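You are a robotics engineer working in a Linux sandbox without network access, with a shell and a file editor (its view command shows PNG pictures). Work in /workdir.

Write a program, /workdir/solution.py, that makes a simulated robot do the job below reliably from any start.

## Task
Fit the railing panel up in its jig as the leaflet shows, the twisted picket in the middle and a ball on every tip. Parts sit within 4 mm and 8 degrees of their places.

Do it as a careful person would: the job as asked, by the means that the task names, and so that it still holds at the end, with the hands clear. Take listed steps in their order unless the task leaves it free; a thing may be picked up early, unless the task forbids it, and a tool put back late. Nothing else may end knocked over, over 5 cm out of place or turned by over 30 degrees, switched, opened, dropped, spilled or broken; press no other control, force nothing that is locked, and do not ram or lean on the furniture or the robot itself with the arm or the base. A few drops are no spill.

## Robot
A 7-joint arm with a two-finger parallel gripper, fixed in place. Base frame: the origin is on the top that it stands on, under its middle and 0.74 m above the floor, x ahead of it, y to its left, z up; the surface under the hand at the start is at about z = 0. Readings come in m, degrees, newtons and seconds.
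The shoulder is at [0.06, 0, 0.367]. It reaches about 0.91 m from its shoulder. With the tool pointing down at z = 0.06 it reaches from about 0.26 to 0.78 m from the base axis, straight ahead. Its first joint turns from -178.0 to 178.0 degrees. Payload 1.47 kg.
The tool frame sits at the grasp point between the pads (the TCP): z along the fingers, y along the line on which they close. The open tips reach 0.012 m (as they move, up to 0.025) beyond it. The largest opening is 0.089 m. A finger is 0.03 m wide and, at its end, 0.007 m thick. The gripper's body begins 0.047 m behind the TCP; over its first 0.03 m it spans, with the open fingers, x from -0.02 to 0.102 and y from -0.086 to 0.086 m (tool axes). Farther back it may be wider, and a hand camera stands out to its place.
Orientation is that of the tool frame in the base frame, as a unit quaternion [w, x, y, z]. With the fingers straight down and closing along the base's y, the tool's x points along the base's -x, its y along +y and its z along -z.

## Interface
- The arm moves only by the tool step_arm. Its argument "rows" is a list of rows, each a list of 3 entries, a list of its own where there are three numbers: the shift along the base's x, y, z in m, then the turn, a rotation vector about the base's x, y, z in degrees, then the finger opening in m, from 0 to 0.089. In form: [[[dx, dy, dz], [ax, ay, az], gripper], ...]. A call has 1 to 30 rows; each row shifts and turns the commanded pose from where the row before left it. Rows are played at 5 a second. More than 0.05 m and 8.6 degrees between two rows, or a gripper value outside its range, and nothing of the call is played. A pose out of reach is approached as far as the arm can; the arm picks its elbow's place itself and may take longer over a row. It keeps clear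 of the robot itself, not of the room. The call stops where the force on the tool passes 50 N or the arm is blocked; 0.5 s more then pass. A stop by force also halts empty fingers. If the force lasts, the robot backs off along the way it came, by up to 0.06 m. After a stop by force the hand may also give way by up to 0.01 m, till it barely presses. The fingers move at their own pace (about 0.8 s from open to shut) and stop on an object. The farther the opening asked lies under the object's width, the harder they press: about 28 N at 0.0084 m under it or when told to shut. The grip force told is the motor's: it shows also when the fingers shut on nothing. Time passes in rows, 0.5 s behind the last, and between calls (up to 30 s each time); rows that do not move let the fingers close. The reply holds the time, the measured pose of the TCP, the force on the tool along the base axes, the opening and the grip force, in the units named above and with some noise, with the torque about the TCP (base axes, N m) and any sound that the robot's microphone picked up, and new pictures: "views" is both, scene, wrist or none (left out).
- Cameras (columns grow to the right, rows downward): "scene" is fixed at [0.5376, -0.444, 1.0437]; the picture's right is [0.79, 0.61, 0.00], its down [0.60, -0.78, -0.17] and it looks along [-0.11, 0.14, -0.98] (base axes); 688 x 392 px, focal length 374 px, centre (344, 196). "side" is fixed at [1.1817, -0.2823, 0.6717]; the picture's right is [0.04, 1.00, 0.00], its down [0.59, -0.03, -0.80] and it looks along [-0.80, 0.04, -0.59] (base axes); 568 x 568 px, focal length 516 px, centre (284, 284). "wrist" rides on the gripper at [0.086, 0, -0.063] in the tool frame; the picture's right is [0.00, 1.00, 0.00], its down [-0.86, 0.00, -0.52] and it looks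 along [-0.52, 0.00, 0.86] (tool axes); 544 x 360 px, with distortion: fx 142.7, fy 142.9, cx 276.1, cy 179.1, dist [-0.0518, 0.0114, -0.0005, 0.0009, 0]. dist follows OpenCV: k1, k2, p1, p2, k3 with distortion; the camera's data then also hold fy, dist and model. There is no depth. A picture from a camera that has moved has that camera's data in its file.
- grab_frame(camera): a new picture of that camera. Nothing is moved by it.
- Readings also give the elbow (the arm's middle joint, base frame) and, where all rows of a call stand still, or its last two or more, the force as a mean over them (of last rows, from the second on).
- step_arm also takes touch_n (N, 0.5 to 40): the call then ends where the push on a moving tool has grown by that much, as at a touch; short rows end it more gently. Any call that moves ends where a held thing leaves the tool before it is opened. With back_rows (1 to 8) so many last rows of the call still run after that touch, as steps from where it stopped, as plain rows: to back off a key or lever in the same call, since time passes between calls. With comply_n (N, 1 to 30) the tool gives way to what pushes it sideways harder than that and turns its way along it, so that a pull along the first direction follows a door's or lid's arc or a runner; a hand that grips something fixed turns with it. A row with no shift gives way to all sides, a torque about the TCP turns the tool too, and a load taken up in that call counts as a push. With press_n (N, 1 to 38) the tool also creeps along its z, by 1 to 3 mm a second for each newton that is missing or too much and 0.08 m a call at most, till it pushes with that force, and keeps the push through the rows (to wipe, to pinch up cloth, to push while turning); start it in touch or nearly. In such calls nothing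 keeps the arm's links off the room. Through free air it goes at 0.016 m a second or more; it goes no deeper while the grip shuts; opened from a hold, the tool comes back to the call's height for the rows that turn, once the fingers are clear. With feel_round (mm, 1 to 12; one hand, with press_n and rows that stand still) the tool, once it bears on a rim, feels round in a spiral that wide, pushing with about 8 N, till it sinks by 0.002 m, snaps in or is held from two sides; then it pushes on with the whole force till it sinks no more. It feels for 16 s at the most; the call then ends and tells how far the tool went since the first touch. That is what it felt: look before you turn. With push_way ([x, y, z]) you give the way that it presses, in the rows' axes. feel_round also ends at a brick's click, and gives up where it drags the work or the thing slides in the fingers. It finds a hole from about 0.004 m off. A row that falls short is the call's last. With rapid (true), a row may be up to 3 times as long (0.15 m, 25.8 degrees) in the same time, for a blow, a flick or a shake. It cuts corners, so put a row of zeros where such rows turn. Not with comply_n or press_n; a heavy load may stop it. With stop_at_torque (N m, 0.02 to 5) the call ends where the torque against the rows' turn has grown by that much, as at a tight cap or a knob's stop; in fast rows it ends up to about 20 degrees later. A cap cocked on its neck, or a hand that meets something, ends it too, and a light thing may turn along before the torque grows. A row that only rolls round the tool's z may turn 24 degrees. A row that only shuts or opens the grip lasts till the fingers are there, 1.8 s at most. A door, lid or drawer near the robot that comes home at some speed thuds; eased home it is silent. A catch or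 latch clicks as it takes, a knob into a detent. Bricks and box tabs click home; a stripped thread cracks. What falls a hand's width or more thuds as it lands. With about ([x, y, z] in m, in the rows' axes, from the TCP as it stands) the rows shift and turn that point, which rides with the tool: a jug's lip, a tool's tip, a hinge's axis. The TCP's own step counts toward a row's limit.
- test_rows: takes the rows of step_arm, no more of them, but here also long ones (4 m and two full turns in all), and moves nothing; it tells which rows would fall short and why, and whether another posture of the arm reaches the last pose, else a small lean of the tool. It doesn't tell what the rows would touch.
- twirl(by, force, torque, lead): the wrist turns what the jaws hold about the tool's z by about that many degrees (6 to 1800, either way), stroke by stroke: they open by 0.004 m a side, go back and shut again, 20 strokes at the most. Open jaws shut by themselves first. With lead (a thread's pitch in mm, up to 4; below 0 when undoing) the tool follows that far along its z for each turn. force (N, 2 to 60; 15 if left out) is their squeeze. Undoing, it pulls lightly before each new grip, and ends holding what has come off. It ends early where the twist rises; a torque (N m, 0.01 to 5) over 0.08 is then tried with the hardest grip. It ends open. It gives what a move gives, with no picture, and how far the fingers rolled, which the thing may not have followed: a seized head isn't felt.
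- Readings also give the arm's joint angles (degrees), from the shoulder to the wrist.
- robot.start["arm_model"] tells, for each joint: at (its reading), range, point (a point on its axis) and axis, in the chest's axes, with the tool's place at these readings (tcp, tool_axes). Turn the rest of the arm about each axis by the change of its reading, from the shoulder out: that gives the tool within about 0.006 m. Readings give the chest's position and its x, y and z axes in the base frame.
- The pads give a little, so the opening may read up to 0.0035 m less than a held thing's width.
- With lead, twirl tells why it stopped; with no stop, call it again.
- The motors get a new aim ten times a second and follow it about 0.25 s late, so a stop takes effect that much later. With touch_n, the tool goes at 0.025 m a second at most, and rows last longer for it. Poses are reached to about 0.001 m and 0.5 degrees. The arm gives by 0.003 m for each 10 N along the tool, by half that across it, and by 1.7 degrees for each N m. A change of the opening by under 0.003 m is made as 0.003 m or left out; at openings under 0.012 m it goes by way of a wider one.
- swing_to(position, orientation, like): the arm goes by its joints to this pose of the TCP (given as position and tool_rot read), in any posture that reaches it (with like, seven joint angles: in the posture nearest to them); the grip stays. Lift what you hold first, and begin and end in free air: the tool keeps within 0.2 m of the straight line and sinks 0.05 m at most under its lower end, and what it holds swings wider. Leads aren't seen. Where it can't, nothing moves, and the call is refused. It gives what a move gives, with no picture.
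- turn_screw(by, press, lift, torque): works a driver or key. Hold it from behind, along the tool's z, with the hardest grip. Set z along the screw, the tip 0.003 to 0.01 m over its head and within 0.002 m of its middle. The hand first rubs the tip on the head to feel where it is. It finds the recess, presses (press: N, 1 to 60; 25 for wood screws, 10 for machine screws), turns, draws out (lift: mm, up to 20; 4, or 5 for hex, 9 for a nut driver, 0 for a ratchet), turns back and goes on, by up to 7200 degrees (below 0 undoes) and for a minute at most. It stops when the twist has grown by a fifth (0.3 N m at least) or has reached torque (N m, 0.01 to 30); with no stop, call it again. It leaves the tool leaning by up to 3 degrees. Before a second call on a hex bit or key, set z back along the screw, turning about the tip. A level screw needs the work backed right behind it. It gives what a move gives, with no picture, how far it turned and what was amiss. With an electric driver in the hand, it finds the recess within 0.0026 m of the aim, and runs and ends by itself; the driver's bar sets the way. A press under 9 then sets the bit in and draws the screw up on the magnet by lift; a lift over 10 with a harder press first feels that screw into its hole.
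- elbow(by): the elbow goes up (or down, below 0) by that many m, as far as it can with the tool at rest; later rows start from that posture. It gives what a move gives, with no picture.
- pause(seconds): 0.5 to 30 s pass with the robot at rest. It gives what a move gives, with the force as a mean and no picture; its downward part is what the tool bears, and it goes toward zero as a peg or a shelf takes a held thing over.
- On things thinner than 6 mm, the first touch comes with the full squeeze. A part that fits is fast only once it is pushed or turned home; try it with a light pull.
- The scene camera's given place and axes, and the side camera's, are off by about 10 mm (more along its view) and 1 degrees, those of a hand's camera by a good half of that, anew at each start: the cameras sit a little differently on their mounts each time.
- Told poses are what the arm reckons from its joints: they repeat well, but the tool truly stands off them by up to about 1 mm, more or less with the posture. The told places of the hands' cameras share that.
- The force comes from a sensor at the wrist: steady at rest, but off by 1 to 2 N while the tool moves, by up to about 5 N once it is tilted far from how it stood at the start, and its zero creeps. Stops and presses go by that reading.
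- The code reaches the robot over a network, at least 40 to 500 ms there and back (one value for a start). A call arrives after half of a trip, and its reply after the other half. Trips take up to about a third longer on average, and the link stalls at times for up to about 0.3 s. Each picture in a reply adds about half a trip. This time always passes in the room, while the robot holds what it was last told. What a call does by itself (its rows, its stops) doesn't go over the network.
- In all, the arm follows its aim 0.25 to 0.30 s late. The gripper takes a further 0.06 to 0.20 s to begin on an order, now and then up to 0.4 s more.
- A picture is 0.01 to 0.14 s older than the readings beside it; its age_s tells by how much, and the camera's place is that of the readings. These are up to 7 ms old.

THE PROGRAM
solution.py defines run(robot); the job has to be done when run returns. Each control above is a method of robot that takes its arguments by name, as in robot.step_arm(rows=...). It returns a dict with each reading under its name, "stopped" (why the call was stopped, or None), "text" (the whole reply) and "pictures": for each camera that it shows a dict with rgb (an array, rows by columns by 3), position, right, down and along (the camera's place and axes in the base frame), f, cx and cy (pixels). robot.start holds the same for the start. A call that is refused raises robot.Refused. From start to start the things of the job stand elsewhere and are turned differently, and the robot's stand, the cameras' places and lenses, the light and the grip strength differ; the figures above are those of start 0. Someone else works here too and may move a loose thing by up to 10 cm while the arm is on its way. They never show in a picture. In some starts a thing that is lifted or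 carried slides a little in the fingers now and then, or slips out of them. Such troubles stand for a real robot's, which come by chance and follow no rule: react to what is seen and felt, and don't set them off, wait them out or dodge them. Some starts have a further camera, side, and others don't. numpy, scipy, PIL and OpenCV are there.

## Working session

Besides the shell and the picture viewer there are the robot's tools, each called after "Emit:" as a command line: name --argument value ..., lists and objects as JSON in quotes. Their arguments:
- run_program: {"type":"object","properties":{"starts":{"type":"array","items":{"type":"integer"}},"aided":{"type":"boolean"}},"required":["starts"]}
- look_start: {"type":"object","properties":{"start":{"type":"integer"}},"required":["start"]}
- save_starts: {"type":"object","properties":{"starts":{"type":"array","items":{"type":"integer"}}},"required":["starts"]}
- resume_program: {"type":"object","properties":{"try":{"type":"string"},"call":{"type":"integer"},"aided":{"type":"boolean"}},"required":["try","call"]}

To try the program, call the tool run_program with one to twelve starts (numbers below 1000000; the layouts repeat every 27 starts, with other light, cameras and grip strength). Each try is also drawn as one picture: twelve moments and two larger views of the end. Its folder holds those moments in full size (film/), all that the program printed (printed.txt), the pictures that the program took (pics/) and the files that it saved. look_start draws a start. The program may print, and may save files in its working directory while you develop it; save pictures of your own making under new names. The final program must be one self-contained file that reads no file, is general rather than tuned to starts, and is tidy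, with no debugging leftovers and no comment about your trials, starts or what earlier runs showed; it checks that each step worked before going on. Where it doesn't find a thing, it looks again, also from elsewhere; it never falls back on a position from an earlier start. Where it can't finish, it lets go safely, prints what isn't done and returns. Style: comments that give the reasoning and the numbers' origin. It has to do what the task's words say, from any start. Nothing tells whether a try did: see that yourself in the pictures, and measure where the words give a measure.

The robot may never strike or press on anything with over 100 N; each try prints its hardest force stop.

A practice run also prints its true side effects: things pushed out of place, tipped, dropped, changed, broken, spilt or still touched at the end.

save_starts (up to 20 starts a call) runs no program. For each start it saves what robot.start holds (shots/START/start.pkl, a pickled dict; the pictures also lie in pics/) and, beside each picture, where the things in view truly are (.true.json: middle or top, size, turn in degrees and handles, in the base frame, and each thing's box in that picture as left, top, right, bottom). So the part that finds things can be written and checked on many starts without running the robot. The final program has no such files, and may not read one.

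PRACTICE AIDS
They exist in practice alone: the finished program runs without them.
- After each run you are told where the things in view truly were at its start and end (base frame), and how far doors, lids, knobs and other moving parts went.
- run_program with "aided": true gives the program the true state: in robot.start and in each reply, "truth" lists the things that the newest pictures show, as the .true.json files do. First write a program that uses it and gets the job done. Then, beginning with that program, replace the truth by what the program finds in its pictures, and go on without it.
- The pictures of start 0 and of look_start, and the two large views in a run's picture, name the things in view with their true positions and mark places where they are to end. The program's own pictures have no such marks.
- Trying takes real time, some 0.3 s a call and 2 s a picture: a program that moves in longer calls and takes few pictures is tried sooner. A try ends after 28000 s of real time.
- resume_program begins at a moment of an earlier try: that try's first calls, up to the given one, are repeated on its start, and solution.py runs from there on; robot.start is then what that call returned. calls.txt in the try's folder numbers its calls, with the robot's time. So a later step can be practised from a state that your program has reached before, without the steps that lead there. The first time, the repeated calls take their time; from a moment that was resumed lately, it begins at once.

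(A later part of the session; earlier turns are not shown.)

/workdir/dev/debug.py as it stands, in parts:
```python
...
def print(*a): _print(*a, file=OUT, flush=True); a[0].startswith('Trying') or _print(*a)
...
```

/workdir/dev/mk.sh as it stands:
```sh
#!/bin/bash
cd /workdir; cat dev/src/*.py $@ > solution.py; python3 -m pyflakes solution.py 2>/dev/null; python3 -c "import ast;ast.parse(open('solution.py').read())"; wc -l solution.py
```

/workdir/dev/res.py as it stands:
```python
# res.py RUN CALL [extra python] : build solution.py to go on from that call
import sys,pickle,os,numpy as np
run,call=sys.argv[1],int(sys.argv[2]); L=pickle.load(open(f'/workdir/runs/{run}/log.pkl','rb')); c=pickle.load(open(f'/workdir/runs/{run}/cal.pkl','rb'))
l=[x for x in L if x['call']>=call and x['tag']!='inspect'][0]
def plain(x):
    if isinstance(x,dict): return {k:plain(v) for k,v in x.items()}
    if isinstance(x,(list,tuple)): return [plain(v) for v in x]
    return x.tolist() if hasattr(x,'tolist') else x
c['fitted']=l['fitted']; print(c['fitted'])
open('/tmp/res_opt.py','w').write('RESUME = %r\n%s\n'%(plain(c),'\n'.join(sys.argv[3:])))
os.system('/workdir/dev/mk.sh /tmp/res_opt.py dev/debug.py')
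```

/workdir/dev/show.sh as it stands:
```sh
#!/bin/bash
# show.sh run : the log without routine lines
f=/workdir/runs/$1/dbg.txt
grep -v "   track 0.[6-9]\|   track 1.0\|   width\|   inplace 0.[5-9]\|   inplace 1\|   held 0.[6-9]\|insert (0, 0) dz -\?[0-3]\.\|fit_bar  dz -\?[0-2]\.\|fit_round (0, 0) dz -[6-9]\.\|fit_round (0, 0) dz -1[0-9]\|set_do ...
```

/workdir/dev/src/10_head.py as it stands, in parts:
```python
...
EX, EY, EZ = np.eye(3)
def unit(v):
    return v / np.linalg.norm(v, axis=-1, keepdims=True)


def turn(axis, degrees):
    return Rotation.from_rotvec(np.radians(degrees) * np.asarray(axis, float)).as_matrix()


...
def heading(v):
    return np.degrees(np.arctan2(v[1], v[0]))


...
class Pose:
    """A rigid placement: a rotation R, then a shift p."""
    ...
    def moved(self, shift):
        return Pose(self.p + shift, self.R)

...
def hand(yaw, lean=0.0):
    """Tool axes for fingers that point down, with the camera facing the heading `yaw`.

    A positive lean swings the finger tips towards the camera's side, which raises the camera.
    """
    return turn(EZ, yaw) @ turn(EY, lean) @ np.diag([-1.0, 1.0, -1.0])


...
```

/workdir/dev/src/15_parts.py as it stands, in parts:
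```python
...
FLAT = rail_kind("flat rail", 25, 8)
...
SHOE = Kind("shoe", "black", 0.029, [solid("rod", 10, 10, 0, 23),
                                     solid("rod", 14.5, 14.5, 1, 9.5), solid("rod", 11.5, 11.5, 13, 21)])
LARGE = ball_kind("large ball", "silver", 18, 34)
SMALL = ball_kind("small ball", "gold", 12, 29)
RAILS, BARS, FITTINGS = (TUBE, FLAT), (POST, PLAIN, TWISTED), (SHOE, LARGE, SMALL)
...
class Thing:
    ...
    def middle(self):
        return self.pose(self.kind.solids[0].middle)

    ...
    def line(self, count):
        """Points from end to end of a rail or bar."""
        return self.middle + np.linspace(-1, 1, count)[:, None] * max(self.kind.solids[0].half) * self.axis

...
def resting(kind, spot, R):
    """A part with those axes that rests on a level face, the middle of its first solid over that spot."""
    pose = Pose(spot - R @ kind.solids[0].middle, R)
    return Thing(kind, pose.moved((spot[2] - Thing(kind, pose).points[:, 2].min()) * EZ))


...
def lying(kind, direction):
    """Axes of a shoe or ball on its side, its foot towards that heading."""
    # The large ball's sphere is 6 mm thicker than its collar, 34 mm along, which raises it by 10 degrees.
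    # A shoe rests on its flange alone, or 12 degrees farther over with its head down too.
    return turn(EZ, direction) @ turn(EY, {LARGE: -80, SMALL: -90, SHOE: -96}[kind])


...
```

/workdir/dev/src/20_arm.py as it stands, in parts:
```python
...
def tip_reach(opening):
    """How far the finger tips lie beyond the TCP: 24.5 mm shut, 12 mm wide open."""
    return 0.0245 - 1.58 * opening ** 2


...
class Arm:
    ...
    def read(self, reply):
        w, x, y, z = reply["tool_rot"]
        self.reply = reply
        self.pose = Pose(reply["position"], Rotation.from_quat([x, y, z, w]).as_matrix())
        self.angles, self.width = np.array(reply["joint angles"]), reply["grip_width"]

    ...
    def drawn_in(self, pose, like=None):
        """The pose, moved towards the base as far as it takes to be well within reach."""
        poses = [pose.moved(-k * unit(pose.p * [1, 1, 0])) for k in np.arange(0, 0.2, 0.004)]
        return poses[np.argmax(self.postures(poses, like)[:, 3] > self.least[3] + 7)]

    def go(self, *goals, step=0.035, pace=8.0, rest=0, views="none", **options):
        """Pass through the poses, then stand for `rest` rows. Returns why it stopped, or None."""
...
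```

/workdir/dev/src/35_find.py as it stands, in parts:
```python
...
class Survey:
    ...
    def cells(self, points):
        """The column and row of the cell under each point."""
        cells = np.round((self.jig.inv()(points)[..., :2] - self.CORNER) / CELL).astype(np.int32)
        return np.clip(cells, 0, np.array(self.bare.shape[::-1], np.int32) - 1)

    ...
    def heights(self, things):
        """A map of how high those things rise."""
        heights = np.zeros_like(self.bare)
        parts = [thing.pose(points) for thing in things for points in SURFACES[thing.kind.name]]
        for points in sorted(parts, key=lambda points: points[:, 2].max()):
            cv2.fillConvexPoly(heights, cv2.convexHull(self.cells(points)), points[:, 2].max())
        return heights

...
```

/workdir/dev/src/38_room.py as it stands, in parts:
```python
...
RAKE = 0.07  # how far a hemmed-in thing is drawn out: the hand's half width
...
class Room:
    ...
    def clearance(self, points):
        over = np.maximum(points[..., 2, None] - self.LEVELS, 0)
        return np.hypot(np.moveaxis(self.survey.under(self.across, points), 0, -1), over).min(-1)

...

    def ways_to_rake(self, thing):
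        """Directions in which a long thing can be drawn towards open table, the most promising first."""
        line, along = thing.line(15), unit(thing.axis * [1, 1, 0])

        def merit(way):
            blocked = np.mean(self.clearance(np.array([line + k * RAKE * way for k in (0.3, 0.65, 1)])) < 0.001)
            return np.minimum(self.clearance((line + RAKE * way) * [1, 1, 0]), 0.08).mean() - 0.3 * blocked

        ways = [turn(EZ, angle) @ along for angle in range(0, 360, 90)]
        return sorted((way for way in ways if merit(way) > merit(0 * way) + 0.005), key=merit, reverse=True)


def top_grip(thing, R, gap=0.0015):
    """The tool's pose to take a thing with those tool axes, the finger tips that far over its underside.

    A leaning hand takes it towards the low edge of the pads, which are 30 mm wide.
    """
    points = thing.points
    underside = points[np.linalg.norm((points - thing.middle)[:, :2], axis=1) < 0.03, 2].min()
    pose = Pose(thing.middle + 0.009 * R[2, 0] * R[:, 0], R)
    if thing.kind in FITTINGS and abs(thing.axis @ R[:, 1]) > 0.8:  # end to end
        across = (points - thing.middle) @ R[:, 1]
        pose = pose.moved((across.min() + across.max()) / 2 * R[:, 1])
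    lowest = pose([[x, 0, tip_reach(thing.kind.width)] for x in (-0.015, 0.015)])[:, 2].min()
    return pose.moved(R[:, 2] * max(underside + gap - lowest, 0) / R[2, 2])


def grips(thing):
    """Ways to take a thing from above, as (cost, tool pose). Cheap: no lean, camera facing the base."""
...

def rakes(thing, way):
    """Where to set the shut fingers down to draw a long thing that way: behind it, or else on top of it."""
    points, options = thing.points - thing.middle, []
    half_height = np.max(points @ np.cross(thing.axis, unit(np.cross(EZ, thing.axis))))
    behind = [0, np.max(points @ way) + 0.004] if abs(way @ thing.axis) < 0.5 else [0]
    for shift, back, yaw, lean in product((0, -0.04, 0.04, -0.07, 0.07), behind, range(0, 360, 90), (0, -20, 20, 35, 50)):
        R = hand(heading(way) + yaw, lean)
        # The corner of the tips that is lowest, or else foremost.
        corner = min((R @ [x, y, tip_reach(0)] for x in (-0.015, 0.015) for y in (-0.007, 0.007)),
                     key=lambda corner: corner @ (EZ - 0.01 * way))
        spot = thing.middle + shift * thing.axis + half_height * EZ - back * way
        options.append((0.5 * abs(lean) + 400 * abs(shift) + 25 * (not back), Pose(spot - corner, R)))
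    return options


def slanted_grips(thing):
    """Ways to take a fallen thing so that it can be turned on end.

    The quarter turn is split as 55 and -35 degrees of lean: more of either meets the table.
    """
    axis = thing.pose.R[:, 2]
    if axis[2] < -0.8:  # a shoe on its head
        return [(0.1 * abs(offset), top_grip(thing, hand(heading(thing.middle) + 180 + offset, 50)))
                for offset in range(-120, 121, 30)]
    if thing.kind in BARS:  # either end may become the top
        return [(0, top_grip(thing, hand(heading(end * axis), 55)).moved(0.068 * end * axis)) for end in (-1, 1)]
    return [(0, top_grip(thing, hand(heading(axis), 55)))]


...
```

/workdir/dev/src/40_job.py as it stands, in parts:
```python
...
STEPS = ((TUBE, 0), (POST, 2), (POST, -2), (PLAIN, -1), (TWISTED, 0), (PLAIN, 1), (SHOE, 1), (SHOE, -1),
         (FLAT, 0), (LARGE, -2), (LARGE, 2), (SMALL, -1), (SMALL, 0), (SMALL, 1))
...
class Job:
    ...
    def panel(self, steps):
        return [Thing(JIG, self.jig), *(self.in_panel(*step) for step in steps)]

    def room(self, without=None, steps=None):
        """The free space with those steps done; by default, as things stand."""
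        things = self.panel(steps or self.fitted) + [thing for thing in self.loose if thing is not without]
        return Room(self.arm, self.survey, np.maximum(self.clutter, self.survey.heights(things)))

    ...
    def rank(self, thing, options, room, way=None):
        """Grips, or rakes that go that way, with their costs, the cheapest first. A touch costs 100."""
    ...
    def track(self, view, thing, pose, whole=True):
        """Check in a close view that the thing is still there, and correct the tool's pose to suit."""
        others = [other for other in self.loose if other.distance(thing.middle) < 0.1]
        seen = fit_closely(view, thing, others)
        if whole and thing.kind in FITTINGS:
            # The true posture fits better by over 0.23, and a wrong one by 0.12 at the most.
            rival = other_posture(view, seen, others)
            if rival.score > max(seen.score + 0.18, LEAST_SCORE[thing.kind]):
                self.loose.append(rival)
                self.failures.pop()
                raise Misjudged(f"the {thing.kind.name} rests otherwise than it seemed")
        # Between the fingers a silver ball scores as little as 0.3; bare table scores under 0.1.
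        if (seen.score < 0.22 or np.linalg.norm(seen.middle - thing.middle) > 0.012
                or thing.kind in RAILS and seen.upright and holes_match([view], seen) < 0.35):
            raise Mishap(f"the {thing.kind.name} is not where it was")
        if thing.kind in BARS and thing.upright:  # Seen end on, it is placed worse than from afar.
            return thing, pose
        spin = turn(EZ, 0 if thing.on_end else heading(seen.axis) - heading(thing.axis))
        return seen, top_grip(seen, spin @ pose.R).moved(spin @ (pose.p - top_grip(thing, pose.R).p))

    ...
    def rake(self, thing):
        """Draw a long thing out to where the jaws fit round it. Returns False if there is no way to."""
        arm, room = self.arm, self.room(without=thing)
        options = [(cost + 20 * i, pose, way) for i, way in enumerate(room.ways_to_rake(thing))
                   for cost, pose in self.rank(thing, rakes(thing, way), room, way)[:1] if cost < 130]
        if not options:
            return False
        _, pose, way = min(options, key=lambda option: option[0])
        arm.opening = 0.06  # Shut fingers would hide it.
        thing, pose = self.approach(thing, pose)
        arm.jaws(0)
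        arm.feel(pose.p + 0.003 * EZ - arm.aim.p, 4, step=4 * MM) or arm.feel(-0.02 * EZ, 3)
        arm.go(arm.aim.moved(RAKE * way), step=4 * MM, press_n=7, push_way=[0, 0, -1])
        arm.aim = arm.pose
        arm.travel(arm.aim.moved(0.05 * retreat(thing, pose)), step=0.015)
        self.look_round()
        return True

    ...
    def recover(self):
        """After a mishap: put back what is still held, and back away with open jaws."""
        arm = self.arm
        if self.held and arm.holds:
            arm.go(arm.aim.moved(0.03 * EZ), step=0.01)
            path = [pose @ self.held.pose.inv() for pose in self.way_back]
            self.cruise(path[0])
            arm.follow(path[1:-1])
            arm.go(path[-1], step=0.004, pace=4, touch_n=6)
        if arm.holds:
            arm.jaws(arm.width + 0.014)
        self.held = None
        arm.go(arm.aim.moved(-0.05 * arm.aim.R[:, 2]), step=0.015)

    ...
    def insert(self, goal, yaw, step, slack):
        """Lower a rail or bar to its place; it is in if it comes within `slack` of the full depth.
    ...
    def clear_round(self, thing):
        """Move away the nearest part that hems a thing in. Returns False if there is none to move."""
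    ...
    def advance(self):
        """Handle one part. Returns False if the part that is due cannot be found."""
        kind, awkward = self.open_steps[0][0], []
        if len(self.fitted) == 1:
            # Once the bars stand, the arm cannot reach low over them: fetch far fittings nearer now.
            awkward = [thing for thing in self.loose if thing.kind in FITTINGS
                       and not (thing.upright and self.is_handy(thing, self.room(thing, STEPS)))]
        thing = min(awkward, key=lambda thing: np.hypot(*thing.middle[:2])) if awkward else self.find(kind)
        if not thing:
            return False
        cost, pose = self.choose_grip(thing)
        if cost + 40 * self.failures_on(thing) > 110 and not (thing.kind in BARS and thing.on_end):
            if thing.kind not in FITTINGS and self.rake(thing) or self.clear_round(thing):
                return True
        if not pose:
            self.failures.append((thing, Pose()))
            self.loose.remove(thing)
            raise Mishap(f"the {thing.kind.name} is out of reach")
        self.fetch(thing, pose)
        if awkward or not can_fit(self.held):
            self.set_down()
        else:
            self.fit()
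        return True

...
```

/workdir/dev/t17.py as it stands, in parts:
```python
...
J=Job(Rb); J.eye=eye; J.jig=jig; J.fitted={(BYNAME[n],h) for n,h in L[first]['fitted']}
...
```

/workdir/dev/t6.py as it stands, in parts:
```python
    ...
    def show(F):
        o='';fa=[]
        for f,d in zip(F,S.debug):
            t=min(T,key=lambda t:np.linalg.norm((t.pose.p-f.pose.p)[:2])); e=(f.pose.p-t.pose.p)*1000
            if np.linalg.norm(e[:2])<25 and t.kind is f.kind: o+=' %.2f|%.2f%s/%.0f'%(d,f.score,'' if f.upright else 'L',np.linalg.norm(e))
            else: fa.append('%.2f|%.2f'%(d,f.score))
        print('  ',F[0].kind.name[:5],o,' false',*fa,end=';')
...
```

View /tmp/a.png

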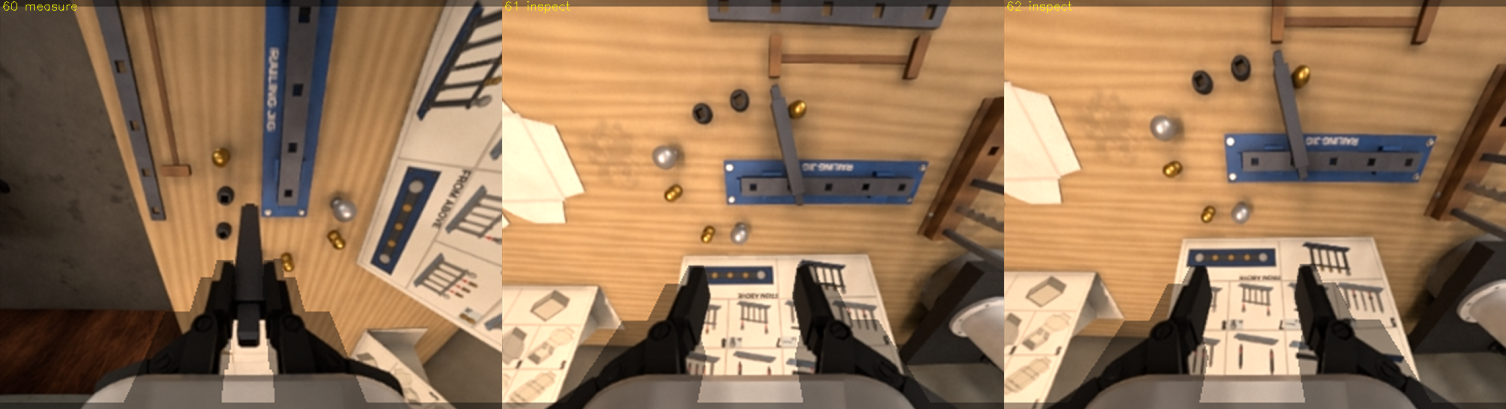

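```bash
cd /workdir/dev && export OMP_NUM_THREADS=1 && cat > t52.py <<'E'
# map of where a fallen fitting has no grip: t52.py RUN view N stage out
import sys; a=sys.argv[1:]; sys.argv=['x',a[0],a[1]]
exec(open('t17.py').read())
rng=np.random.default_rng(0); base=[t for t in J.loose if t.kind is FLAT]; res=[]
J.fitted=set(STEPS[:int(a[3])]); J.loose=base if int(a[3])<9 else []; room=J.room()
while len(res)<int(a[2]):
    p=np.array([rng.uniform(.2,.88),rng.uniform(-.5,-.05),0]); kind=SHOE if int(a[3])<9 else (LARGE,SMALL)[rng.integers(2)]
    t=resting(kind,p,lying(kind,rng.uniform(0,360)))
    if room.clearance(t.points*[1,1,0]).min()<.001 or np.hypot(*p[:2])>.9: continue
    c=J.rank(t,grips(t),room)[0][0]; r=np.inf
    if c>110 and len(a)>5: r=min([J.rank(t,rakes(t,w),room,w)[0][0] for w in room.ways_to_rake(t)]+[np.inf])
    res.append((*p[:2],c,heading(t.axis),r))
res=np.array(res); print('cost<110: %.2f  <200: %.2f  or raked %.2f'%((res[:,2]<110).mean(),(res[:,2]<200).mean(),((res[:,2]<200)|(res[:,4]<130)).mean()))
h=np.maximum(J.clutter,J.survey.heights(J.panel(J.fitted)+J.loose)); im=cv2.resize(np.repeat((255-np.sqrt(np.minimum(h,.2)/.2)*180).astype(np.uint8)[...,None],3,2),None,fx=2,fy=2,interpolation=0)
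for x,y,c,hd,r in res:
    q=J.survey.cells(np.array([x,y,0]))*2; e=(q+9*np.array([np.cos(np.radians(hd)),np.sin(np.radians(hd))])).astype(int)
    col=(0,160,0) if c<110 else (255,0,0) if r<130 else (0,160,255) if c<200 else (0,0,255); cv2.line(im,tuple(map(int,q)),tuple(map(int,e)),col,2); cv2.circle(im,tuple(map(int,q)),3,col,-1)
cv2.imwrite(a[4],im[::-1][200:740])
E
(python3 t52.py 039_start103 6 300 7 /tmp/a.png | tail -1 &  python3 t52.py 039_start102 6 300 12 /tmp/b.png | tail -1; wait); python3 -c "
import cv2,numpy as np; cv2.imwrite('/tmp/a.png',np.vstack([cv2.imread('/tmp/a.png'),cv2.imread('/tmp/b.png')]))"
```

```text
cost<110: 0.89  <200: 0.93  or raked 0.93
cost<110: 0.95  <200: 0.97  or raked 0.97
```

View /tmp/a.png

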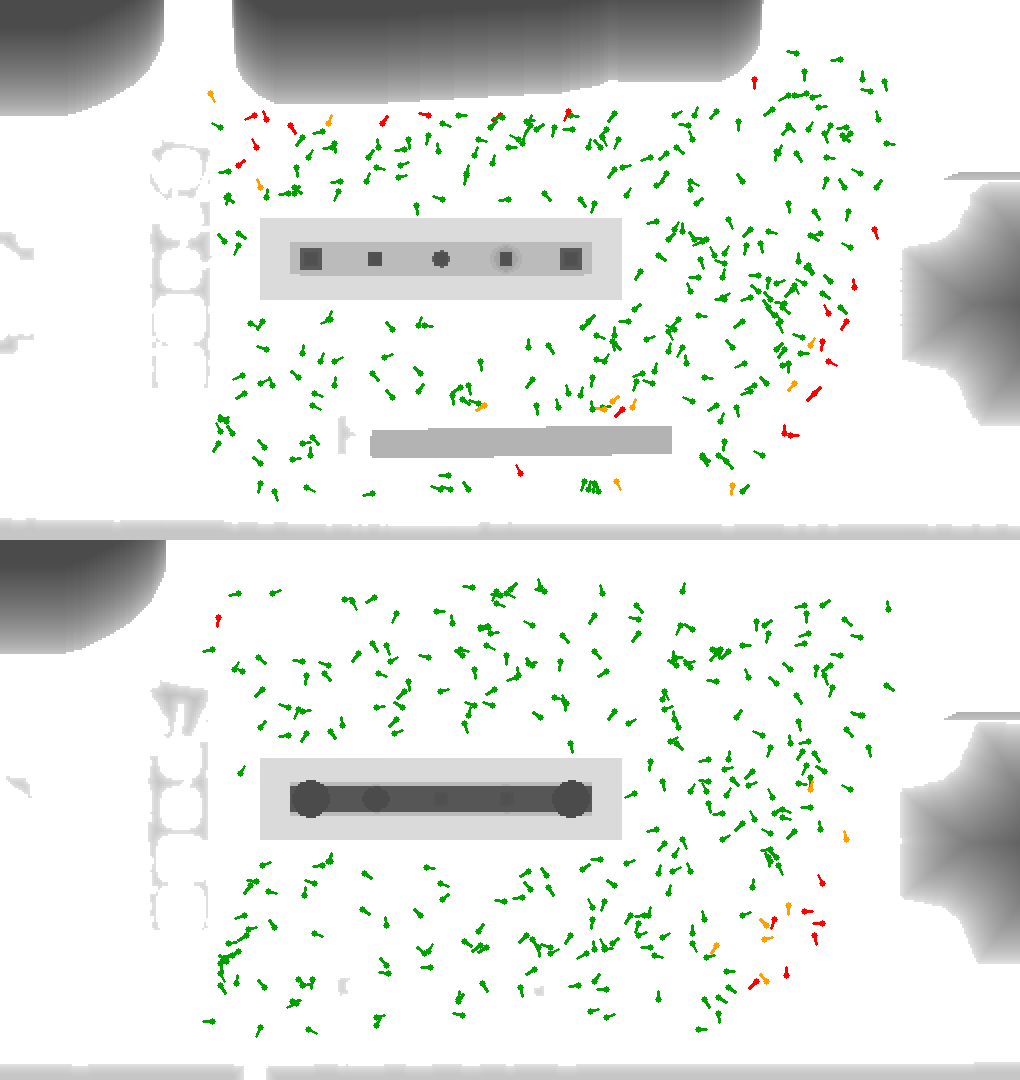

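```bash
cd /workdir/dev && export OMP_NUM_THREADS=1 && python3 - <<'E'
import sys; sys.path.insert(0,'/workdir/dev'); from ed import *
cut(R,'    def ways_to_rake(','def top_grip(','''    def ways_to_rake(self, thing):
        """Directions in which a thing can be drawn towards open table within reach, the most promising first."""
        line = thing.line(15)

        def merit(way):
            end = (line + RAKE * way) * [1, 1, 0]
            blocked = np.mean(self.clearance(np.array([line + k * RAKE * way for k in (0.3, 0.65, 1)])) < 0.001)
            too_far = max(np.linalg.norm(end.mean(0)) - 0.78, 0)
            return np.minimum(self.clearance(end), 0.08).mean() - 0.3 * blocked - 2 * too_far

        ways = [turn(EZ, heading(thing.axis) + angle) @ EX
                for angle in range(0, 360, 30 if thing.kind in FITTINGS else 90)]
        return sorted((way for way in ways if merit(way) > merit(0 * way) + 0.005), key=merit, reverse=True)[:4]


''')
cut(R,'def rakes(','def slanted_grips(','''def rakes(thing, way):
    """Where to set the shut fingers down to draw a thing that way: behind it, or else on top of it."""
    points, options = thing.points - thing.middle, []
    behind = np.max(points @ -way) + 0.004
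    if thing.kind in FITTINGS:  # It is pushed low down, so that it slides and does not topple.
        places = [(0, behind, 0.012 - thing.middle[2]), (0, 0, points[:, 2].max())]
    else:
        top = np.max(points @ np.cross(thing.axis, unit(np.cross(EZ, thing.axis))))
        places = product((0, -0.04, 0.04, -0.07, 0.07), [0, behind] if abs(way @ thing.axis) < 0.5 else [0], [top])
    for (shift, back, height), yaw, lean in product(places, range(0, 360, 90), (0, -20, 20, 35, 50)):
        R = hand(heading(way) + yaw, lean)
        # The corner of the tips that is lowest, or else foremost.
        corner = min((R @ [x, y, tip_reach(0)] for x in (-0.015, 0.015) for y in (-0.007, 0.007)),
                     key=lambda corner: corner @ (EZ - 0.01 * way))
        spot = thing.middle + shift * thing.axis + height * EZ - back * way
        options.append((0.5 * abs(lean) + 400 * abs(shift) + 25 * (not back), Pose(spot - corner, R)))
    return options


''')
E
(python3 t52.py 039_start103 6 300 7 /tmp/a.png r | tail -1 &  python3 t52.py 039_start102 6 300 12 /tmp/b.png r | tail -1; wait); python3 -c "
import cv2,numpy as np; cv2.imwrite('/tmp/a.png',np.vstack([cv2.imread('/tmp/a.png'),cv2.imread('/tmp/b.png')]))"
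```

```text
cost<110: 0.89  <200: 0.93  or raked 0.98
cost<110: 0.95  <200: 0.97  or raked 0.98
```

View /tmp/a.png

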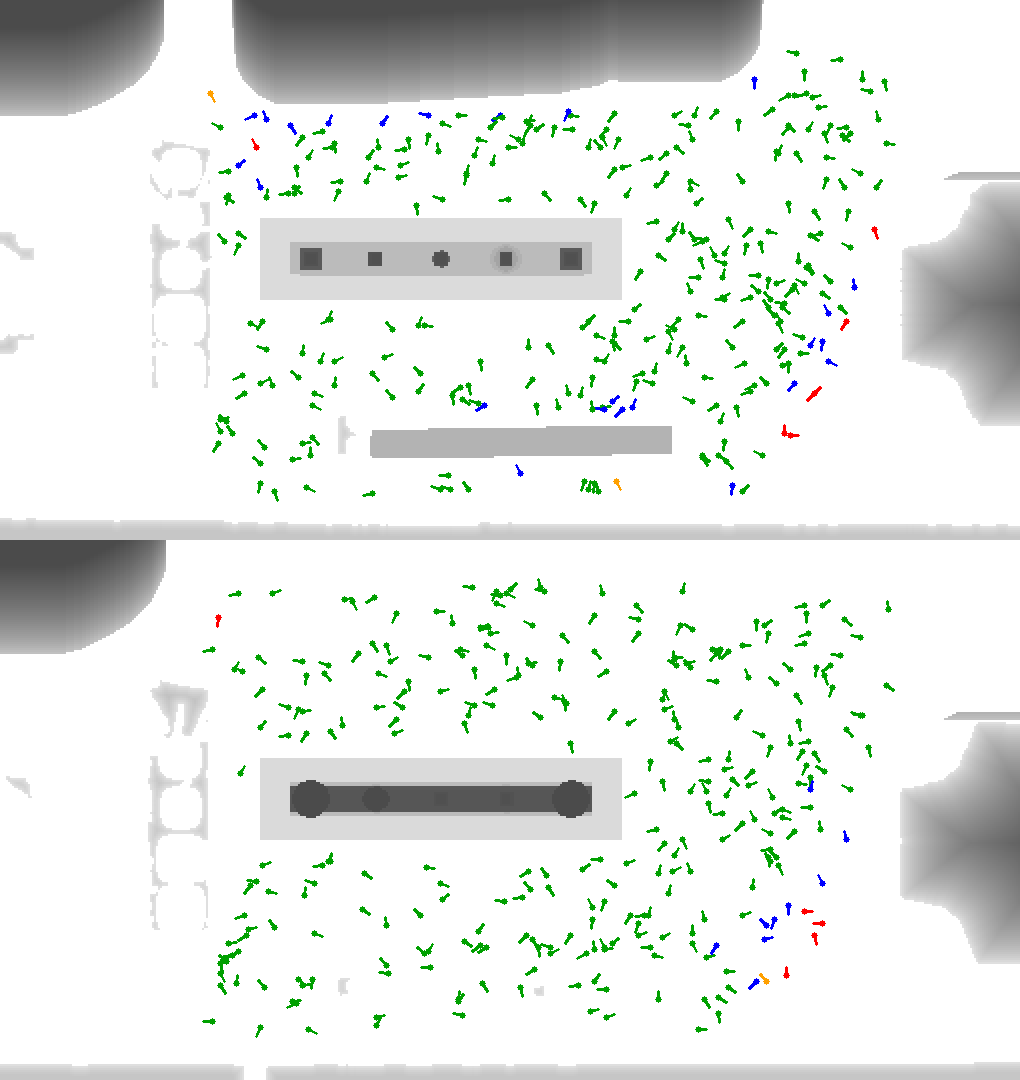

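```bash
cd /workdir/dev && export OMP_NUM_THREADS=1 && python3 - <<'E'
import sys; sys.path.insert(0,'/workdir/dev'); from ed import *
sub(J,'''            if thing.kind not in FITTINGS and self.rake(thing) or self.clear_round(thing):
                return True
''','''            remedies = (self.clear_round, self.rake) if thing.kind in FITTINGS else (self.rake, self.clear_round)
            if any(remedy(thing) for remedy in remedies):
                return True
''')
sub(J,'"""Draw a long thing out to where','"""Draw a thing out to where')
sub(J,"arm.go(arm.aim.moved(-0.05 * arm.aim.R[:, 2]), step=0.015)","arm.go(arm.drawn_in(arm.aim.moved(-0.05 * arm.aim.R[:, 2]), arm.angles), step=0.015)")
sub(J,"# The true posture fits better by over 0.23, and a wrong one by 0.12 at the most.","# From close by the true posture fits better by 0.2 or more, and a wrong one by 0.12 at the most.")
E
python3 res.py 039_start103 346
```

```text
1968 solution.py
[('plain picket', -1), ('plain picket', 1), ('tube rail', 0), ('end post', 2), ('end post', -2), ('shoe', 1), ('twisted picket', 0)]
```

Emit:
resume_program --try "039_start103" --call 346 --aided true

```text
start 103: the program ran to its end; ended at 1540 s after 402 calls; force stops 0; side effects: none; picture: runs/040_start103/film.png
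truly, at the start (base frame, m): punched tube rail middle [0.419, -0.347, 0.01], turned -5.0 degrees; punched flat rail middle [0.51, -0.445, 0.015], turned 1.0 degrees; end post middle [0.17, -0.374, 0.098], turned 0.0 degrees; end post middle [0.17, -0.324, 0.098], turned 0.0 degrees; plain picket middle [0.17, -0.274, 0.094], turned 0.0 degrees; twisted picket middle [0.17, -0.224, 0.094], turned 0.0 degrees; plain picket middle [0.17, -0.174, 0.094], turned 0.0 degrees; cast picket shoe middle [0.638, -0.386, 0.012], turned 38.0 degrees; cast picket shoe middle [0.759, -0.359, 0.012], turned 2.0 degrees; large ball finial middle [0.651, -0.308, 0.026], turned -26.0 degrees; small ball finial middle [0.562, -0.165, 0.02], turned -20.0 degrees; small ball finial middle [0.695, -0.224, 0.02], turned 4.0 degrees; small ball finial middle [0.606, -0.156, 0.02], turned 1.0 degrees; large ball finial middle [0.782, -0.269, 0.026], turned -17.0 degrees; leaflet middle [0.482, 0.003, 0.133], turned 3.0 degrees
truly, at the end (base frame, m): punched tube rail middle [0.43, -0.264, 0.018], turned 0.0 degrees; punched flat rail middle [0.43, -0.264, 0.172], turned 0.0 degrees; end post middle [0.3, -0.264, 0.098], turned 2.0 degrees; end post middle [0.56, -0.264, 0.098], turned 2.0 degrees; plain picket middle [0.495, -0.264, 0.098], turned 2.0 degrees; twisted picket middle [0.43, -0.264, 0.098], turned 2.0 degrees; plain picket middle [0.365, -0.264, 0.098], turned 2.0 degrees; cast picket shoe middle [0.365, -0.264, 0.04], turned -88.0 degrees; cast picket shoe middle [0.495, -0.264, 0.04], turned -87.0 degrees; large ball finial middle [0.56, -0.265, 0.202], turned 92.0 degrees; small ball finial middle [0.365, -0.264, 0.196], turned -91.0 degrees; small ball finial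 middle [0.495, -0.264, 0.196], turned -88.0 degrees; small ball finial middle [0.43, -0.264, 0.196], turned -87.0 degrees; large ball finial middle [0.3, -0.265, 0.202], turned -88.0 degrees; leaflet middle [0.482, 0.003, 0.133], turned 3.0 degrees
The panel is fitted up.
```

```bash
cd /workdir && cat > dev/s.sh <<'E'
#!/bin/bash
/workdir/dev/show.sh $1 ${3:-170} | grep -v "fit_round (0, 0) dz -[4-6][0-9]\|track 0.[45]\|NOT IN PLACE\|heard: thud" | uniq | head -${2:-40}
E
chmod +x dev/s.sh; dev/s.sh 040_start103; echo; dev/s.sh 039_start97; echo; dev/s.sh 039_start95
```

```text
[c20 v7] FETCH t=758 shoe[ 686 -429 15](z-0.24 h-51) 1.00 cost inf None
[c20 v7] RAKE [ 688 -455 41] y189 l35
[c50 v17] ROUND 2s kept 6 of 6; missing 0; shoe[ 675 -362 14](z-0.25 h-47) 0.97
[c50 v17] FETCH t=836 shoe[ 675 -362 14](z-0.25 h-47) 0.97 cost 10 [ 675 -361 27] y133 l8
[c67 v20] LAID 0s shoe[ 491 -365 14](z-0.10 h-150) 1.00
[c78 v23] STOP swing_to the held thing left the tool
Trying again: the held thing left the tool
[c99 v31] ROUND 10s kept 5 of 6; missing 0; shoe[ 336 -403 13](z-0.24 h6) 0.94; large[ 638 -345 19](z0.17 h17) 0.93
[c114 v34] LAID 0s shoe[ 331 -385 14](z-0.10 h-120) 1.00
[c129 v37] set_down dz 5.2 [ 296 -397 28] y240 l-15
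[c131 v37] LAID 0s shoe[ 293 -401 12] 1.00
[c207 v53] track 1.14 d [-1. 0.6 -0.1] err[-1. -0.2 0.8] tilt 79
[c219 v55] LAID 0s large[ 551 -365 18](z0.17 h-150) 1.00
[c223 v56] track 1.17 d [-0.3 0. 0. ] err[ 0.3 -0.7 -0.5] tilt 79
[c224 v57] track 1.16 d [-0. -0. 0.3] err[ 0.2 -0.7 -0.3] tilt 79
[c237 v58] LAID 0s large[ 511 -365 34] 1.00
[c246 v61] STOP step_arm stopped in row 7: the held thing left the tool
[c278 v72] ROUND 10s kept 3 of 3; missing 0; large[ 512 -367 34] 0.93
The panel is fitted up.
[c401 v97] END t=1540 cpu=62

[c14 v5] jig [ 430.1 -263.9 0.9] 0.03 mount [-6.1 0.6 5. ]
[c68 v21] LAID 0s shoe[ 550 -164 12] 1.00
[c84 v24] LAID 0s shoe[ 530 -364 12] 1.00
[c147 v38] held 1.00 d [-0.3 0. -0.2] [-0.1 0.3 -0. ] err[1.4 1. 1.1] tilt 0
[c207 v51] track 0.05 d [-0.8 -0.4 0. ] err[-48.7 22.5 -0.5] tilt 0
Trying again: the shoe is not where it was
[c226 v59] ROUND 3s kept 7 of 7; missing 0; shoe[ 581 -385 10] 1.00
[c268 v68] held 1.00 d [ 0.2 0. -0.9] [-0. -0.4 -0. ] err[ 0.5 -0.3 0.3] tilt 0
Trying again: the jaws closed to 13 mm, which is no flat rail
[c311 v80] ROUND 6s kept 5 of 5; missing 0; flat [ 511 -473 13](z0.00 h8) 0.69
Trying again: the jaws closed to 14 mm, which is no flat rail
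[c341 v91] ROUND 7s kept 5 of 5; missing 0; flat [ 512 -477 4] 0.82
[c341 v91] RAKE [ 507 -493 32] y96 l0
[c372 v101] ROUND 7s kept 5 of 5; missing 0; flat [ 580 -471 4] 0.93
[c405 v109] track 0.35 d [-0.1 -0.1 0.1] err[-0.3 0.2 0.2] tilt 0
[c435 v114] track 0.39 d [ 0.1 -0. -0. ] err[-0.5 0. 0.1] tilt 0
The panel is fitted up.
[c539 v136] END t=1108 cpu=76

[c14 v5] jig [ 429.6 -264.7 -0.5] 0.15 mount [ 3.6 5.4 -2.1]
[c64 v21] track 0.38 d [1.5 0.6 0. ] err[-1.5 0.1 0.3] tilt 0
[c73 v21] LAID 0s large[ 530 -165 34] 1.00
[c89 v24] LAID 0s shoe[ 590 -165 12] 1.00
[c152 v38] held 0.48 d [0.2 0. 0.2] [-0. 0.1 -0.1] err[ 0.6 -0.6 1.8] tilt 1
[c174 v43] held 0.58 d [-0.8 0. -0.4] [ 0.5 -0.3 0.3] err[ 0.7 -0.7 0.8] tilt 0
[c262 v59] FETCH t=512 flat [ 342 -472 10](z0.79 h176) 0.68 cost 21 [ 343 -472 26] y356 l8
Trying again: the fingers met something beside the flat rail
[c289 v69] ROUND 7s kept 5 of 5; missing 0; flat [ 342 -472 10](z0.79 h176) 0.63
[c296 v72] track 0.38 holes 0.19 roll -0 d [-0.3 0.6 -0.6] err[-1. -0.1 -0.6] tilt 36
Trying again: the flat rail is not where it was
[c316 v80] ROUND 7s kept 5 of 5; missing 0; flat [ 342 -473 9](z0.79 h176) 0.61
[c316 v80] RAKE [ 357 -481 45] y176 l0
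[c347 v90] ROUND 8s kept 5 of 5; missing 0; flat [ 282 -469 10](z0.80 h175) 0.68
[c351 v91] track 0.00 holes 0.61 roll -37 d [-0.9 0. -3.9] err[-0.9 -1. -4. ] tilt 32
Trying again: the flat rail is not where it was
[c370 v99] ROUND 7s kept 5 of 5; missing 1; 
[c370 v99] UNSEEN punched flat rail [0.282, -0.468, 0.01] -5.0 32
[c389 v107] ROUND 8s kept 5 of 5; missing 0; flat [ 282 -469 10](z0.81 h176) 0.63
[c399 v110] STOP step_arm stopped in row 4: the held thing left the tool
[c419 v118] ROUND 8s kept 5 of 5; missing 0; flat [ 270 -471 13](z0.00 h174) 0.59
[c436 v121] LAID 1s flat [ 269 -425 4] 1.00
The panel is fitted up.
[c598 v156] END t=1170 cpu=100
```

```bash
cd /workdir && awk '/c270 |c27[1-9] /,/c385 /' runs/039_start97/dbg.txt | grep -v "NOT IN" | cut -c1-170 | sed 's/  */ /g' | head -40; echo; awk '/c262 /,/c450 /' runs/039_start95/dbg.txt | grep -v "NOT IN" | cut -c1-170 | sed 's/  */ /g' | head -50; cat dev/t38.py
```

```text
[c273 v68] fit_round (0, 0) dz -66.8 [ 365 -264 146] y30 l0
[c278 v69] inplace 0.65 shoe [1.3 1.1 0.2]
[c278 v69] FETCH t=588 flat [ 510 -470 13](z0.00 h8) 0.51 cost 5 [ 510 -470 39] y188 l0
[c283 v70] track 0.78 holes 0.53 roll 37 d [ 0.1 -2.6 -2.1] err[ 0.4 0.5 -0.6] tilt 37
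[c284 v71] track 0.72 holes 0.48 roll 37 d [-0. -0.3 0.2] err[ 0.4 0.3 -0.4] tilt 37
[c289 v72] track 0.69 holes 0.45 roll 35 d [ 0. -1.6 0.1] err[ 0.4 -0.3 0.7] tilt 33
[c290 v72] width 12.9
Trying again: the jaws closed to 13 mm, which is no flat rail
[c311 v80] ROUND 6s kept 5 of 5; missing 0; flat [ 511 -473 13](z0.00 h8) 0.69
[c311 v80] FETCH t=652 flat [ 511 -473 13](z0.00 h8) 0.69 cost 33 [ 500 -474 43] y188 l28
[c316 v81] track 0.89 holes 0.78 roll 35 d [-0.8 -4.6 -2.4] err[-0.5 -0.3 0.1] tilt 29
[c317 v82] track 0.84 holes 0.72 roll 34 d [-0.4 -0.1 -0.4] err[-0.9 -0.4 -0.2] tilt 29
[c320 v83] track 0.96 holes 0.96 roll -0 d [-0. -1.6 -5.5] err[-1. -0. 0.3] tilt 0
[c321 v83] width 13.6
Trying again: the jaws closed to 14 mm, which is no flat rail
[c341 v91] ROUND 7s kept 5 of 5; missing 0; flat [ 512 -477 4] 0.82
[c341 v91] FETCH t=718 flat [ 512 -477 4] 0.82 cost 35 [ 483 -480 25] y186 l0
[c341 v91] RAKE [ 507 -493 32] y96 l0
[c346 v92] track 0.99 holes 0.99 roll 0 d [-0.3 -1.5 0. ] err[1.1 0.6 0. ] tilt 0
[c347 v93] track 0.94 holes 0.89 roll 0 d [-0.6 -0.1 0. ] err[0.5 0.6 0. ] tilt 0
[c372 v101] ROUND 7s kept 5 of 5; missing 0; flat [ 580 -471 4] 0.93
[c372 v101] FETCH t=785 flat [ 580 -471 4] 0.93 cost 5 [ 580 -471 25] y187 l0
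[c378 v102] track 0.97 holes 0.94 roll 0 d [-0.5 -0.9 0. ] err[0.7 0.8 0. ] tilt 0
[c379 v103] track 0.91 holes 0.83 roll 0 d [-0.7 -0.2 0. ] err[0.1 0.6 0. ] tilt 0
[c381 v104] track 0.84 holes 0.69 roll 0 d [-0.5 -0.3 0. ] err[-0.4 0.3 0. ] tilt 0
[c382 v104] width 24.8
[c387 v105] held 0.79 d [-0.3 0. 0.1] [-0. 0.4 -0.2] err[0.3 0.2 0.5] tilt 0
[c392 v105] insert (0, 0) dz 1.2 [ 430 -264 194] y180 l-0
[c397 v106] inplace 0.55 flat rail [0.7 0.1 0.7]
[c397 v106] FETCH t=840 large[ 667 -325 34] 1.06 cost 0 [ 667 -325 34] y154 l0
[c402 v107] track 0.91 d [-1.2 -0. -0. ] err[-0.2 0.9 0.1] tilt 0
[c403 v108] track 0.84 d [ 0.1 -0.6 -0. ] err[-0.1 0.2 0.1] tilt 0
[c405 v109] track 0.35 d [-0.1 -0.1 0.1] err[-0.3 0.2 0.2] tilt 0
[c406 v109] width 35.7
[c412 v110] held 0.74 d [ 0.6 -0.1 -0.2] [ 0.1 0.8 -0. ] err[1.1 0.2 0. ] tilt 0
[c420 v110] fit_round (0, 0) dz -11.1 [ 300 -264 211] y63 l-0
[c426 v111] inplace 0.84 large ball [0.7 0.3 0.2]
[c426 v111] FETCH t=892 large[ 726 -317 34] 1.05 cost 8 [ 727 -317 34] y156 l8
[c432 v112] track 1.03 d [-2.1 -0.3 -0. ] err[-1. 1. 0.2] tilt 0
[c433 v113] track 0.94 d [ 0.4 -1. -0. ] err[-0.6 0. 0.2] tilt 0

[c262 v59] inplace 0.50 shoe [-2.3 -3.4 -0.4]
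[c262 v59] FETCH t=512 flat [ 342 -472 10](z0.79 h176) 0.68 cost 21 [ 343 -472 26] y356 l8
[c266 v60] track 0.73 holes 0.60 roll -38 d [-0.5 0.1 0. ] err[-0.5 -0.9 -0.7] tilt 36
[c267 v61] track 0.72 holes 0.54 roll -37 d [-0. 0.1 0.6] err[-0.5 -0.8 -0.2] tilt 36
Trying again: the fingers met something beside the flat rail
[c289 v69] ROUND 7s kept 5 of 5; missing 0; flat [ 342 -472 10](z0.79 h176) 0.63
[c289 v69] FETCH t=563 flat [ 342 -472 10](z0.79 h176) 0.63 cost 35 [ 372 -474 24] y176 l0
[c293 v70] track 0.62 holes 0.59 roll -37 d [-0.3 -0.2 0.4] err[-0.3 -1.1 -0.7] tilt 36
[c294 v71] track 0.62 holes 0.57 roll -37 d [-0.4 0.4 0.7] err[-0.7 -0.7 0. ] tilt 36
[c296 v72] track 0.38 holes 0.19 roll -0 d [-0.3 0.6 -0.6] err[-1. -0.1 -0.6] tilt 36
Trying again: the flat rail is not where it was
[c316 v80] ROUND 7s kept 5 of 5; missing 0; flat [ 342 -473 9](z0.79 h176) 0.61
[c316 v80] FETCH t=619 flat [ 342 -473 9](z0.79 h176) 0.61 cost 33 [ 338 -472 28] y176 l28
[c316 v80] RAKE [ 357 -481 45] y176 l0
[c321 v81] track 0.66 holes 0.65 roll -38 d [-1.2 0.7 0.7] err[-0.7 -0.8 -0.9] tilt 36
[c322 v82] track 0.45 holes 0.36 roll -0 d [ 0.2 0.1 -2.3] err[-0.5 -0.7 -3.2] tilt 36
[c347 v90] ROUND 8s kept 5 of 5; missing 0; flat [ 282 -469 10](z0.80 h175) 0.68
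[c347 v90] FETCH t=683 flat [ 282 -469 10](z0.80 h175) 0.68 cost 5 [ 282 -469 24] y175 l0
[c351 v91] track 0.00 holes 0.61 roll -37 d [-0.9 0. -3.9] err[-0.9 -1. -4. ] tilt 32
Trying again: the flat rail is not where it was
[c370 v99] ROUND 7s kept 5 of 5; missing 1; 
[c370 v99] UNSEEN punched flat rail [0.282, -0.468, 0.01] -5.0 32
[c389 v107] ROUND 8s kept 5 of 5; missing 0; flat [ 282 -469 10](z0.81 h176) 0.63
[c389 v107] FETCH t=778 flat [ 282 -469 10](z0.81 h176) 0.63 cost 33 [ 277 -468 29] y176 l28
[c393 v108] track 0.79 holes 0.79 roll -37 d [-0.3 0.3 0.1] err[-0.2 -0.5 0.4] tilt 32
[c394 v109] track 0.78 holes 0.78 roll -36 d [-0.2 0.1 0.6] err[-0.4 -0.3 0.9] tilt 32
[c397 v110] track 0.80 holes 0.69 roll -35 d [-0.1 -0.1 -0.2] err[-0.5 -0.5 0.7] tilt 32
[c398 v110] width 25.1
[c399 v110] STOP step_arm stopped in row 4: the held thing left the tool; the commanded pose is now the measured one
Trying again: stopped in row 4: the held thing left the tool; the commanded pose is now the measured one
[c419 v118] ROUND 8s kept 5 of 5; missing 0; flat [ 270 -471 13](z0.00 h174) 0.59
[c419 v118] FETCH t=842 flat [ 270 -471 13](z0.00 h174) 0.59 cost 5 [ 270 -471 39] y174 l0
[c423 v119] track 0.96 holes 0.00 roll 89 d [0.1 1. 0. ] err[-0.6 -0.6 -0.5] tilt 90
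[c424 v120] track 0.91 holes 0.00 roll 89 d [-0.3 -0. 0. ] err[-0.9 -0.7 -0.5] tilt 90
[c426 v121] track 0.90 holes 0.00 roll 89 d [-2.3 0.3 0. ] err[-3.1 -0.4 -0.5] tilt 90
[c427 v121] width 8.1
[c434 v121] set_down dz 0.4 [ 278 -440 30] y30 l-0
[c436 v121] LAID 1s flat [ 269 -425 4] 1.00
[c436 v121] FETCH t=881 flat [ 269 -425 4] 1.00 cost 9 [ 269 -425 25] y210 l0
[c440 v122] track 0.93 holes 0.87 roll 0 d [ 3.5 -6.1 0. ] err[-0.1 -0.7 0. ] tilt 0
[c441 v123] track 0.78 holes 0.75 roll 0 d [0.3 0.1 0. ] err[ 0.3 -0.6 0. ] tilt 0
[c446 v124] track 0.59 holes 0.59 roll 0 d [-0.1 -0.1 0. ] err[ 0.2 -0.7 0. ] tilt 0
[c447 v124] width 24.8
[c451 v125] held 0.67 d [ 1.1 0. -2.8] [-0.1 0.7 0.3] err[ 0.8 -0.1 3.2] tilt 0
[c453 v125] insert (0, 0) dz 3.3 [ 429 -264 193] y180 l-0
[c458 v126] inplace 0.55 flat rail [-0.8 -0.2 0.5]
[c458 v126] FETCH t=922 large[ 530 -165 34] 1.03 cost 0 [ 530 -165 34] y163 l0
[c462 v127] track 0.96 d [ 0.2 -1.1 -0. ] err[-1.2 -0.9 -0.5] tilt 0
[c463 v128] track 0.84 d [ 0.5 -0.4 -0. ] err[-0.7 -1.2 -0.5] tilt 0
[c465 v129] track 0.59 d [-0.7 0.6 0. ] err[-1.4 -0.6 -0.4] tilt 0
# tracked views: t38 run i1 i2 ...
from lib import *
L,mk,eye,jig=loadjob(sys.argv[1]); ims=[]
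for i in map(int,sys.argv[2:]):
    l=L[i]; v=mk(l); ts=[fit_closely(v,tracked(l),[])] if 'thing' in l else []
    im=draw(v,ts,2)[:620,170:930].copy(); cv2.putText(im,'%d %s'%(i,l['tag']),(3,15),0,.6,(255,255,0),1); ims.append(cv2.resize(im,None,fx=.66,fy=.66,interpolation=cv2.INTER_AREA))
    if ts: print(i,[(t.t['centre'],t.t['yaw'],t.t['tilt']) for t in truth(l) if alike(t.kind) is alike(ts[0].kind)][:2],ts[0].middle*1000,l['p']*1000)
n=min(3,len(ims)); ims+=[0*ims[0]]*(-len(ims)%n)
cv2.imwrite('/tmp/a.png',np.vstack([np.hstack(ims[i:i+n]) for i in range(0,len(ims),n)])[...,::-1])
```

```bash
cd /workdir/dev && export OMP_NUM_THREADS=1 && python3 t38.py 039_start97 70 71 72 81 82 83 && cp /tmp/a.png /tmp/b.png && python3 t38.py 039_start95 60 61 72 108 110 121; sed -n 283,291p ../runs/039_start97/joints.txt;  sed -n 317,322p ../runs/039_start97/joints.txt; sed -n 266,271p ../runs/039_start95/joints.txt
```

```text
70 [([0.51, -0.473, 0.011], 8.0, 37)] [ 510.8 -472.9   10.4] [ 509.8 -469.5  158.2]
71 [([0.51, -0.473, 0.011], 8.0, 37)] [ 510.6 -473.    10.6] [ 510.8 -472.4   98.5]
72 [([0.51, -0.474, 0.01], 7.0, 33)] [ 510.5 -474.4   10.7] [ 510.7 -472.6   38.5]
81 [([0.511, -0.477, 0.01], 7.0, 29)] [ 510.9 -477.8   10.3] [ 444.6 -481.8  149. ]
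82 [([0.511, -0.477, 0.01], 7.0, 29)] [ 510.3 -477.7    9.9] [ 470.5 -482.7   95.4]
83 [([0.511, -0.479, 0.004], 6.0, 0)] [ 510.1 -479.1    4.3] [ 498.  -480.2   42.4]
60 [([0.342, -0.471, 0.011], -4.0, 36)] [ 341.8 -472.3   10.2] [ 359.7 -472.9  145.4]
61 [([0.342, -0.471, 0.011], -4.0, 36)] [ 341.7 -472.1   10.8] [ 350.8 -472.5   86.2]
72 [([0.342, -0.471, 0.011], -4.0, 36)] [ 340.9 -471.1    8.3] [ 371.6 -474.    24.9]
108 [([0.282, -0.468, 0.01], -5.0, 32)] [ 281.6 -468.1   10.3] [ 220.7 -463.7  134.9]
110 [([0.282, -0.468, 0.01], -5.0, 32)] [ 281.5 -468.4   10.7] [ 276.5 -468.1   29.6]
121 [([0.271, -0.469, 0.013], -6.0, 90)] [ 267.1 -469.3   12.5] [ 270.1 -469.6   38.5]
283 step_arm 597.2 [ 510 -470  158] [-46  46   0  78   0  56 -54]  g19.7
284 step_arm 599.2 [ 511 -472   98] [-46  52   0  78   0  50 -54]  g19.7
285 step_arm 600.9 [ 510 -472   79] [-46  54   0  77   0  48 -54]  g19.7
286 step_arm 602.3 [ 510 -473   79] [-46  54   0  77   0  48 -54]  g19.7
287 step_arm 603.7 [ 511 -472   79] [-46  55   0  76   0  50 -54]  g19.7
288 step_arm 605.0 [ 510 -473   79] [-46  54   0  77   0  48 -54]  g19.7
289 step_arm 608.2 [ 511 -473   38] [-46  59   0  75   0  45 -54]  g19.7
290 step_arm 610.4 [ 511 -472   39] [-46  59   0  75   0  45 -55]  g12.9
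291 step_arm 612.1 [ 510 -473   88] [-46  53   0  77   0  49 -55]  g12.9
317 step_arm 671.4 [ 470 -483   95] [-60  45   6  98  41  32 -98]  g20.4
318 step_arm 673.1 [ 479 -481   78] [-60  47   7  96  41  30 -98]  g20.4
319 step_arm 674.5 [ 479 -482   78] [-59  48   7  96  42  30 -98]  g20.4
320 step_arm 677.7 [ 498 -480   42] [-58  54   8  91  42  28 -97]  g20.4
321 step_arm 679.8 [ 498 -480   42] [-58  54   8  91  42  28 -97]  g13.6
322 step_arm 681.4 [ 474 -482   87] [-60  46   7  97  41  31 -97]  g13.6
266 step_arm 519.1 [ 360 -473  145] [-54  34  -1 101  -7  51 133]  g36.9
267 step_arm 520.9 [ 351 -472   86] [-54  40  -3 102  -7  43 133]  g36.9
268 step_arm 522.5 [ 348 -473   67] [-54  42  -3 102  -7  41 133]  g36.9
269 step_arm 523.7 [ 348 -472   67] [-54  42  -3 102  -7  41 133]  g36.9
270 step_arm 526.3 [ 343 -472   36] [-56  46  -2 102  -8  38 134]  g36.9
271 step_arm 527.8 [ 351 -472   85] [-54  40  -2 102  -7  43 133]  g36.9
```

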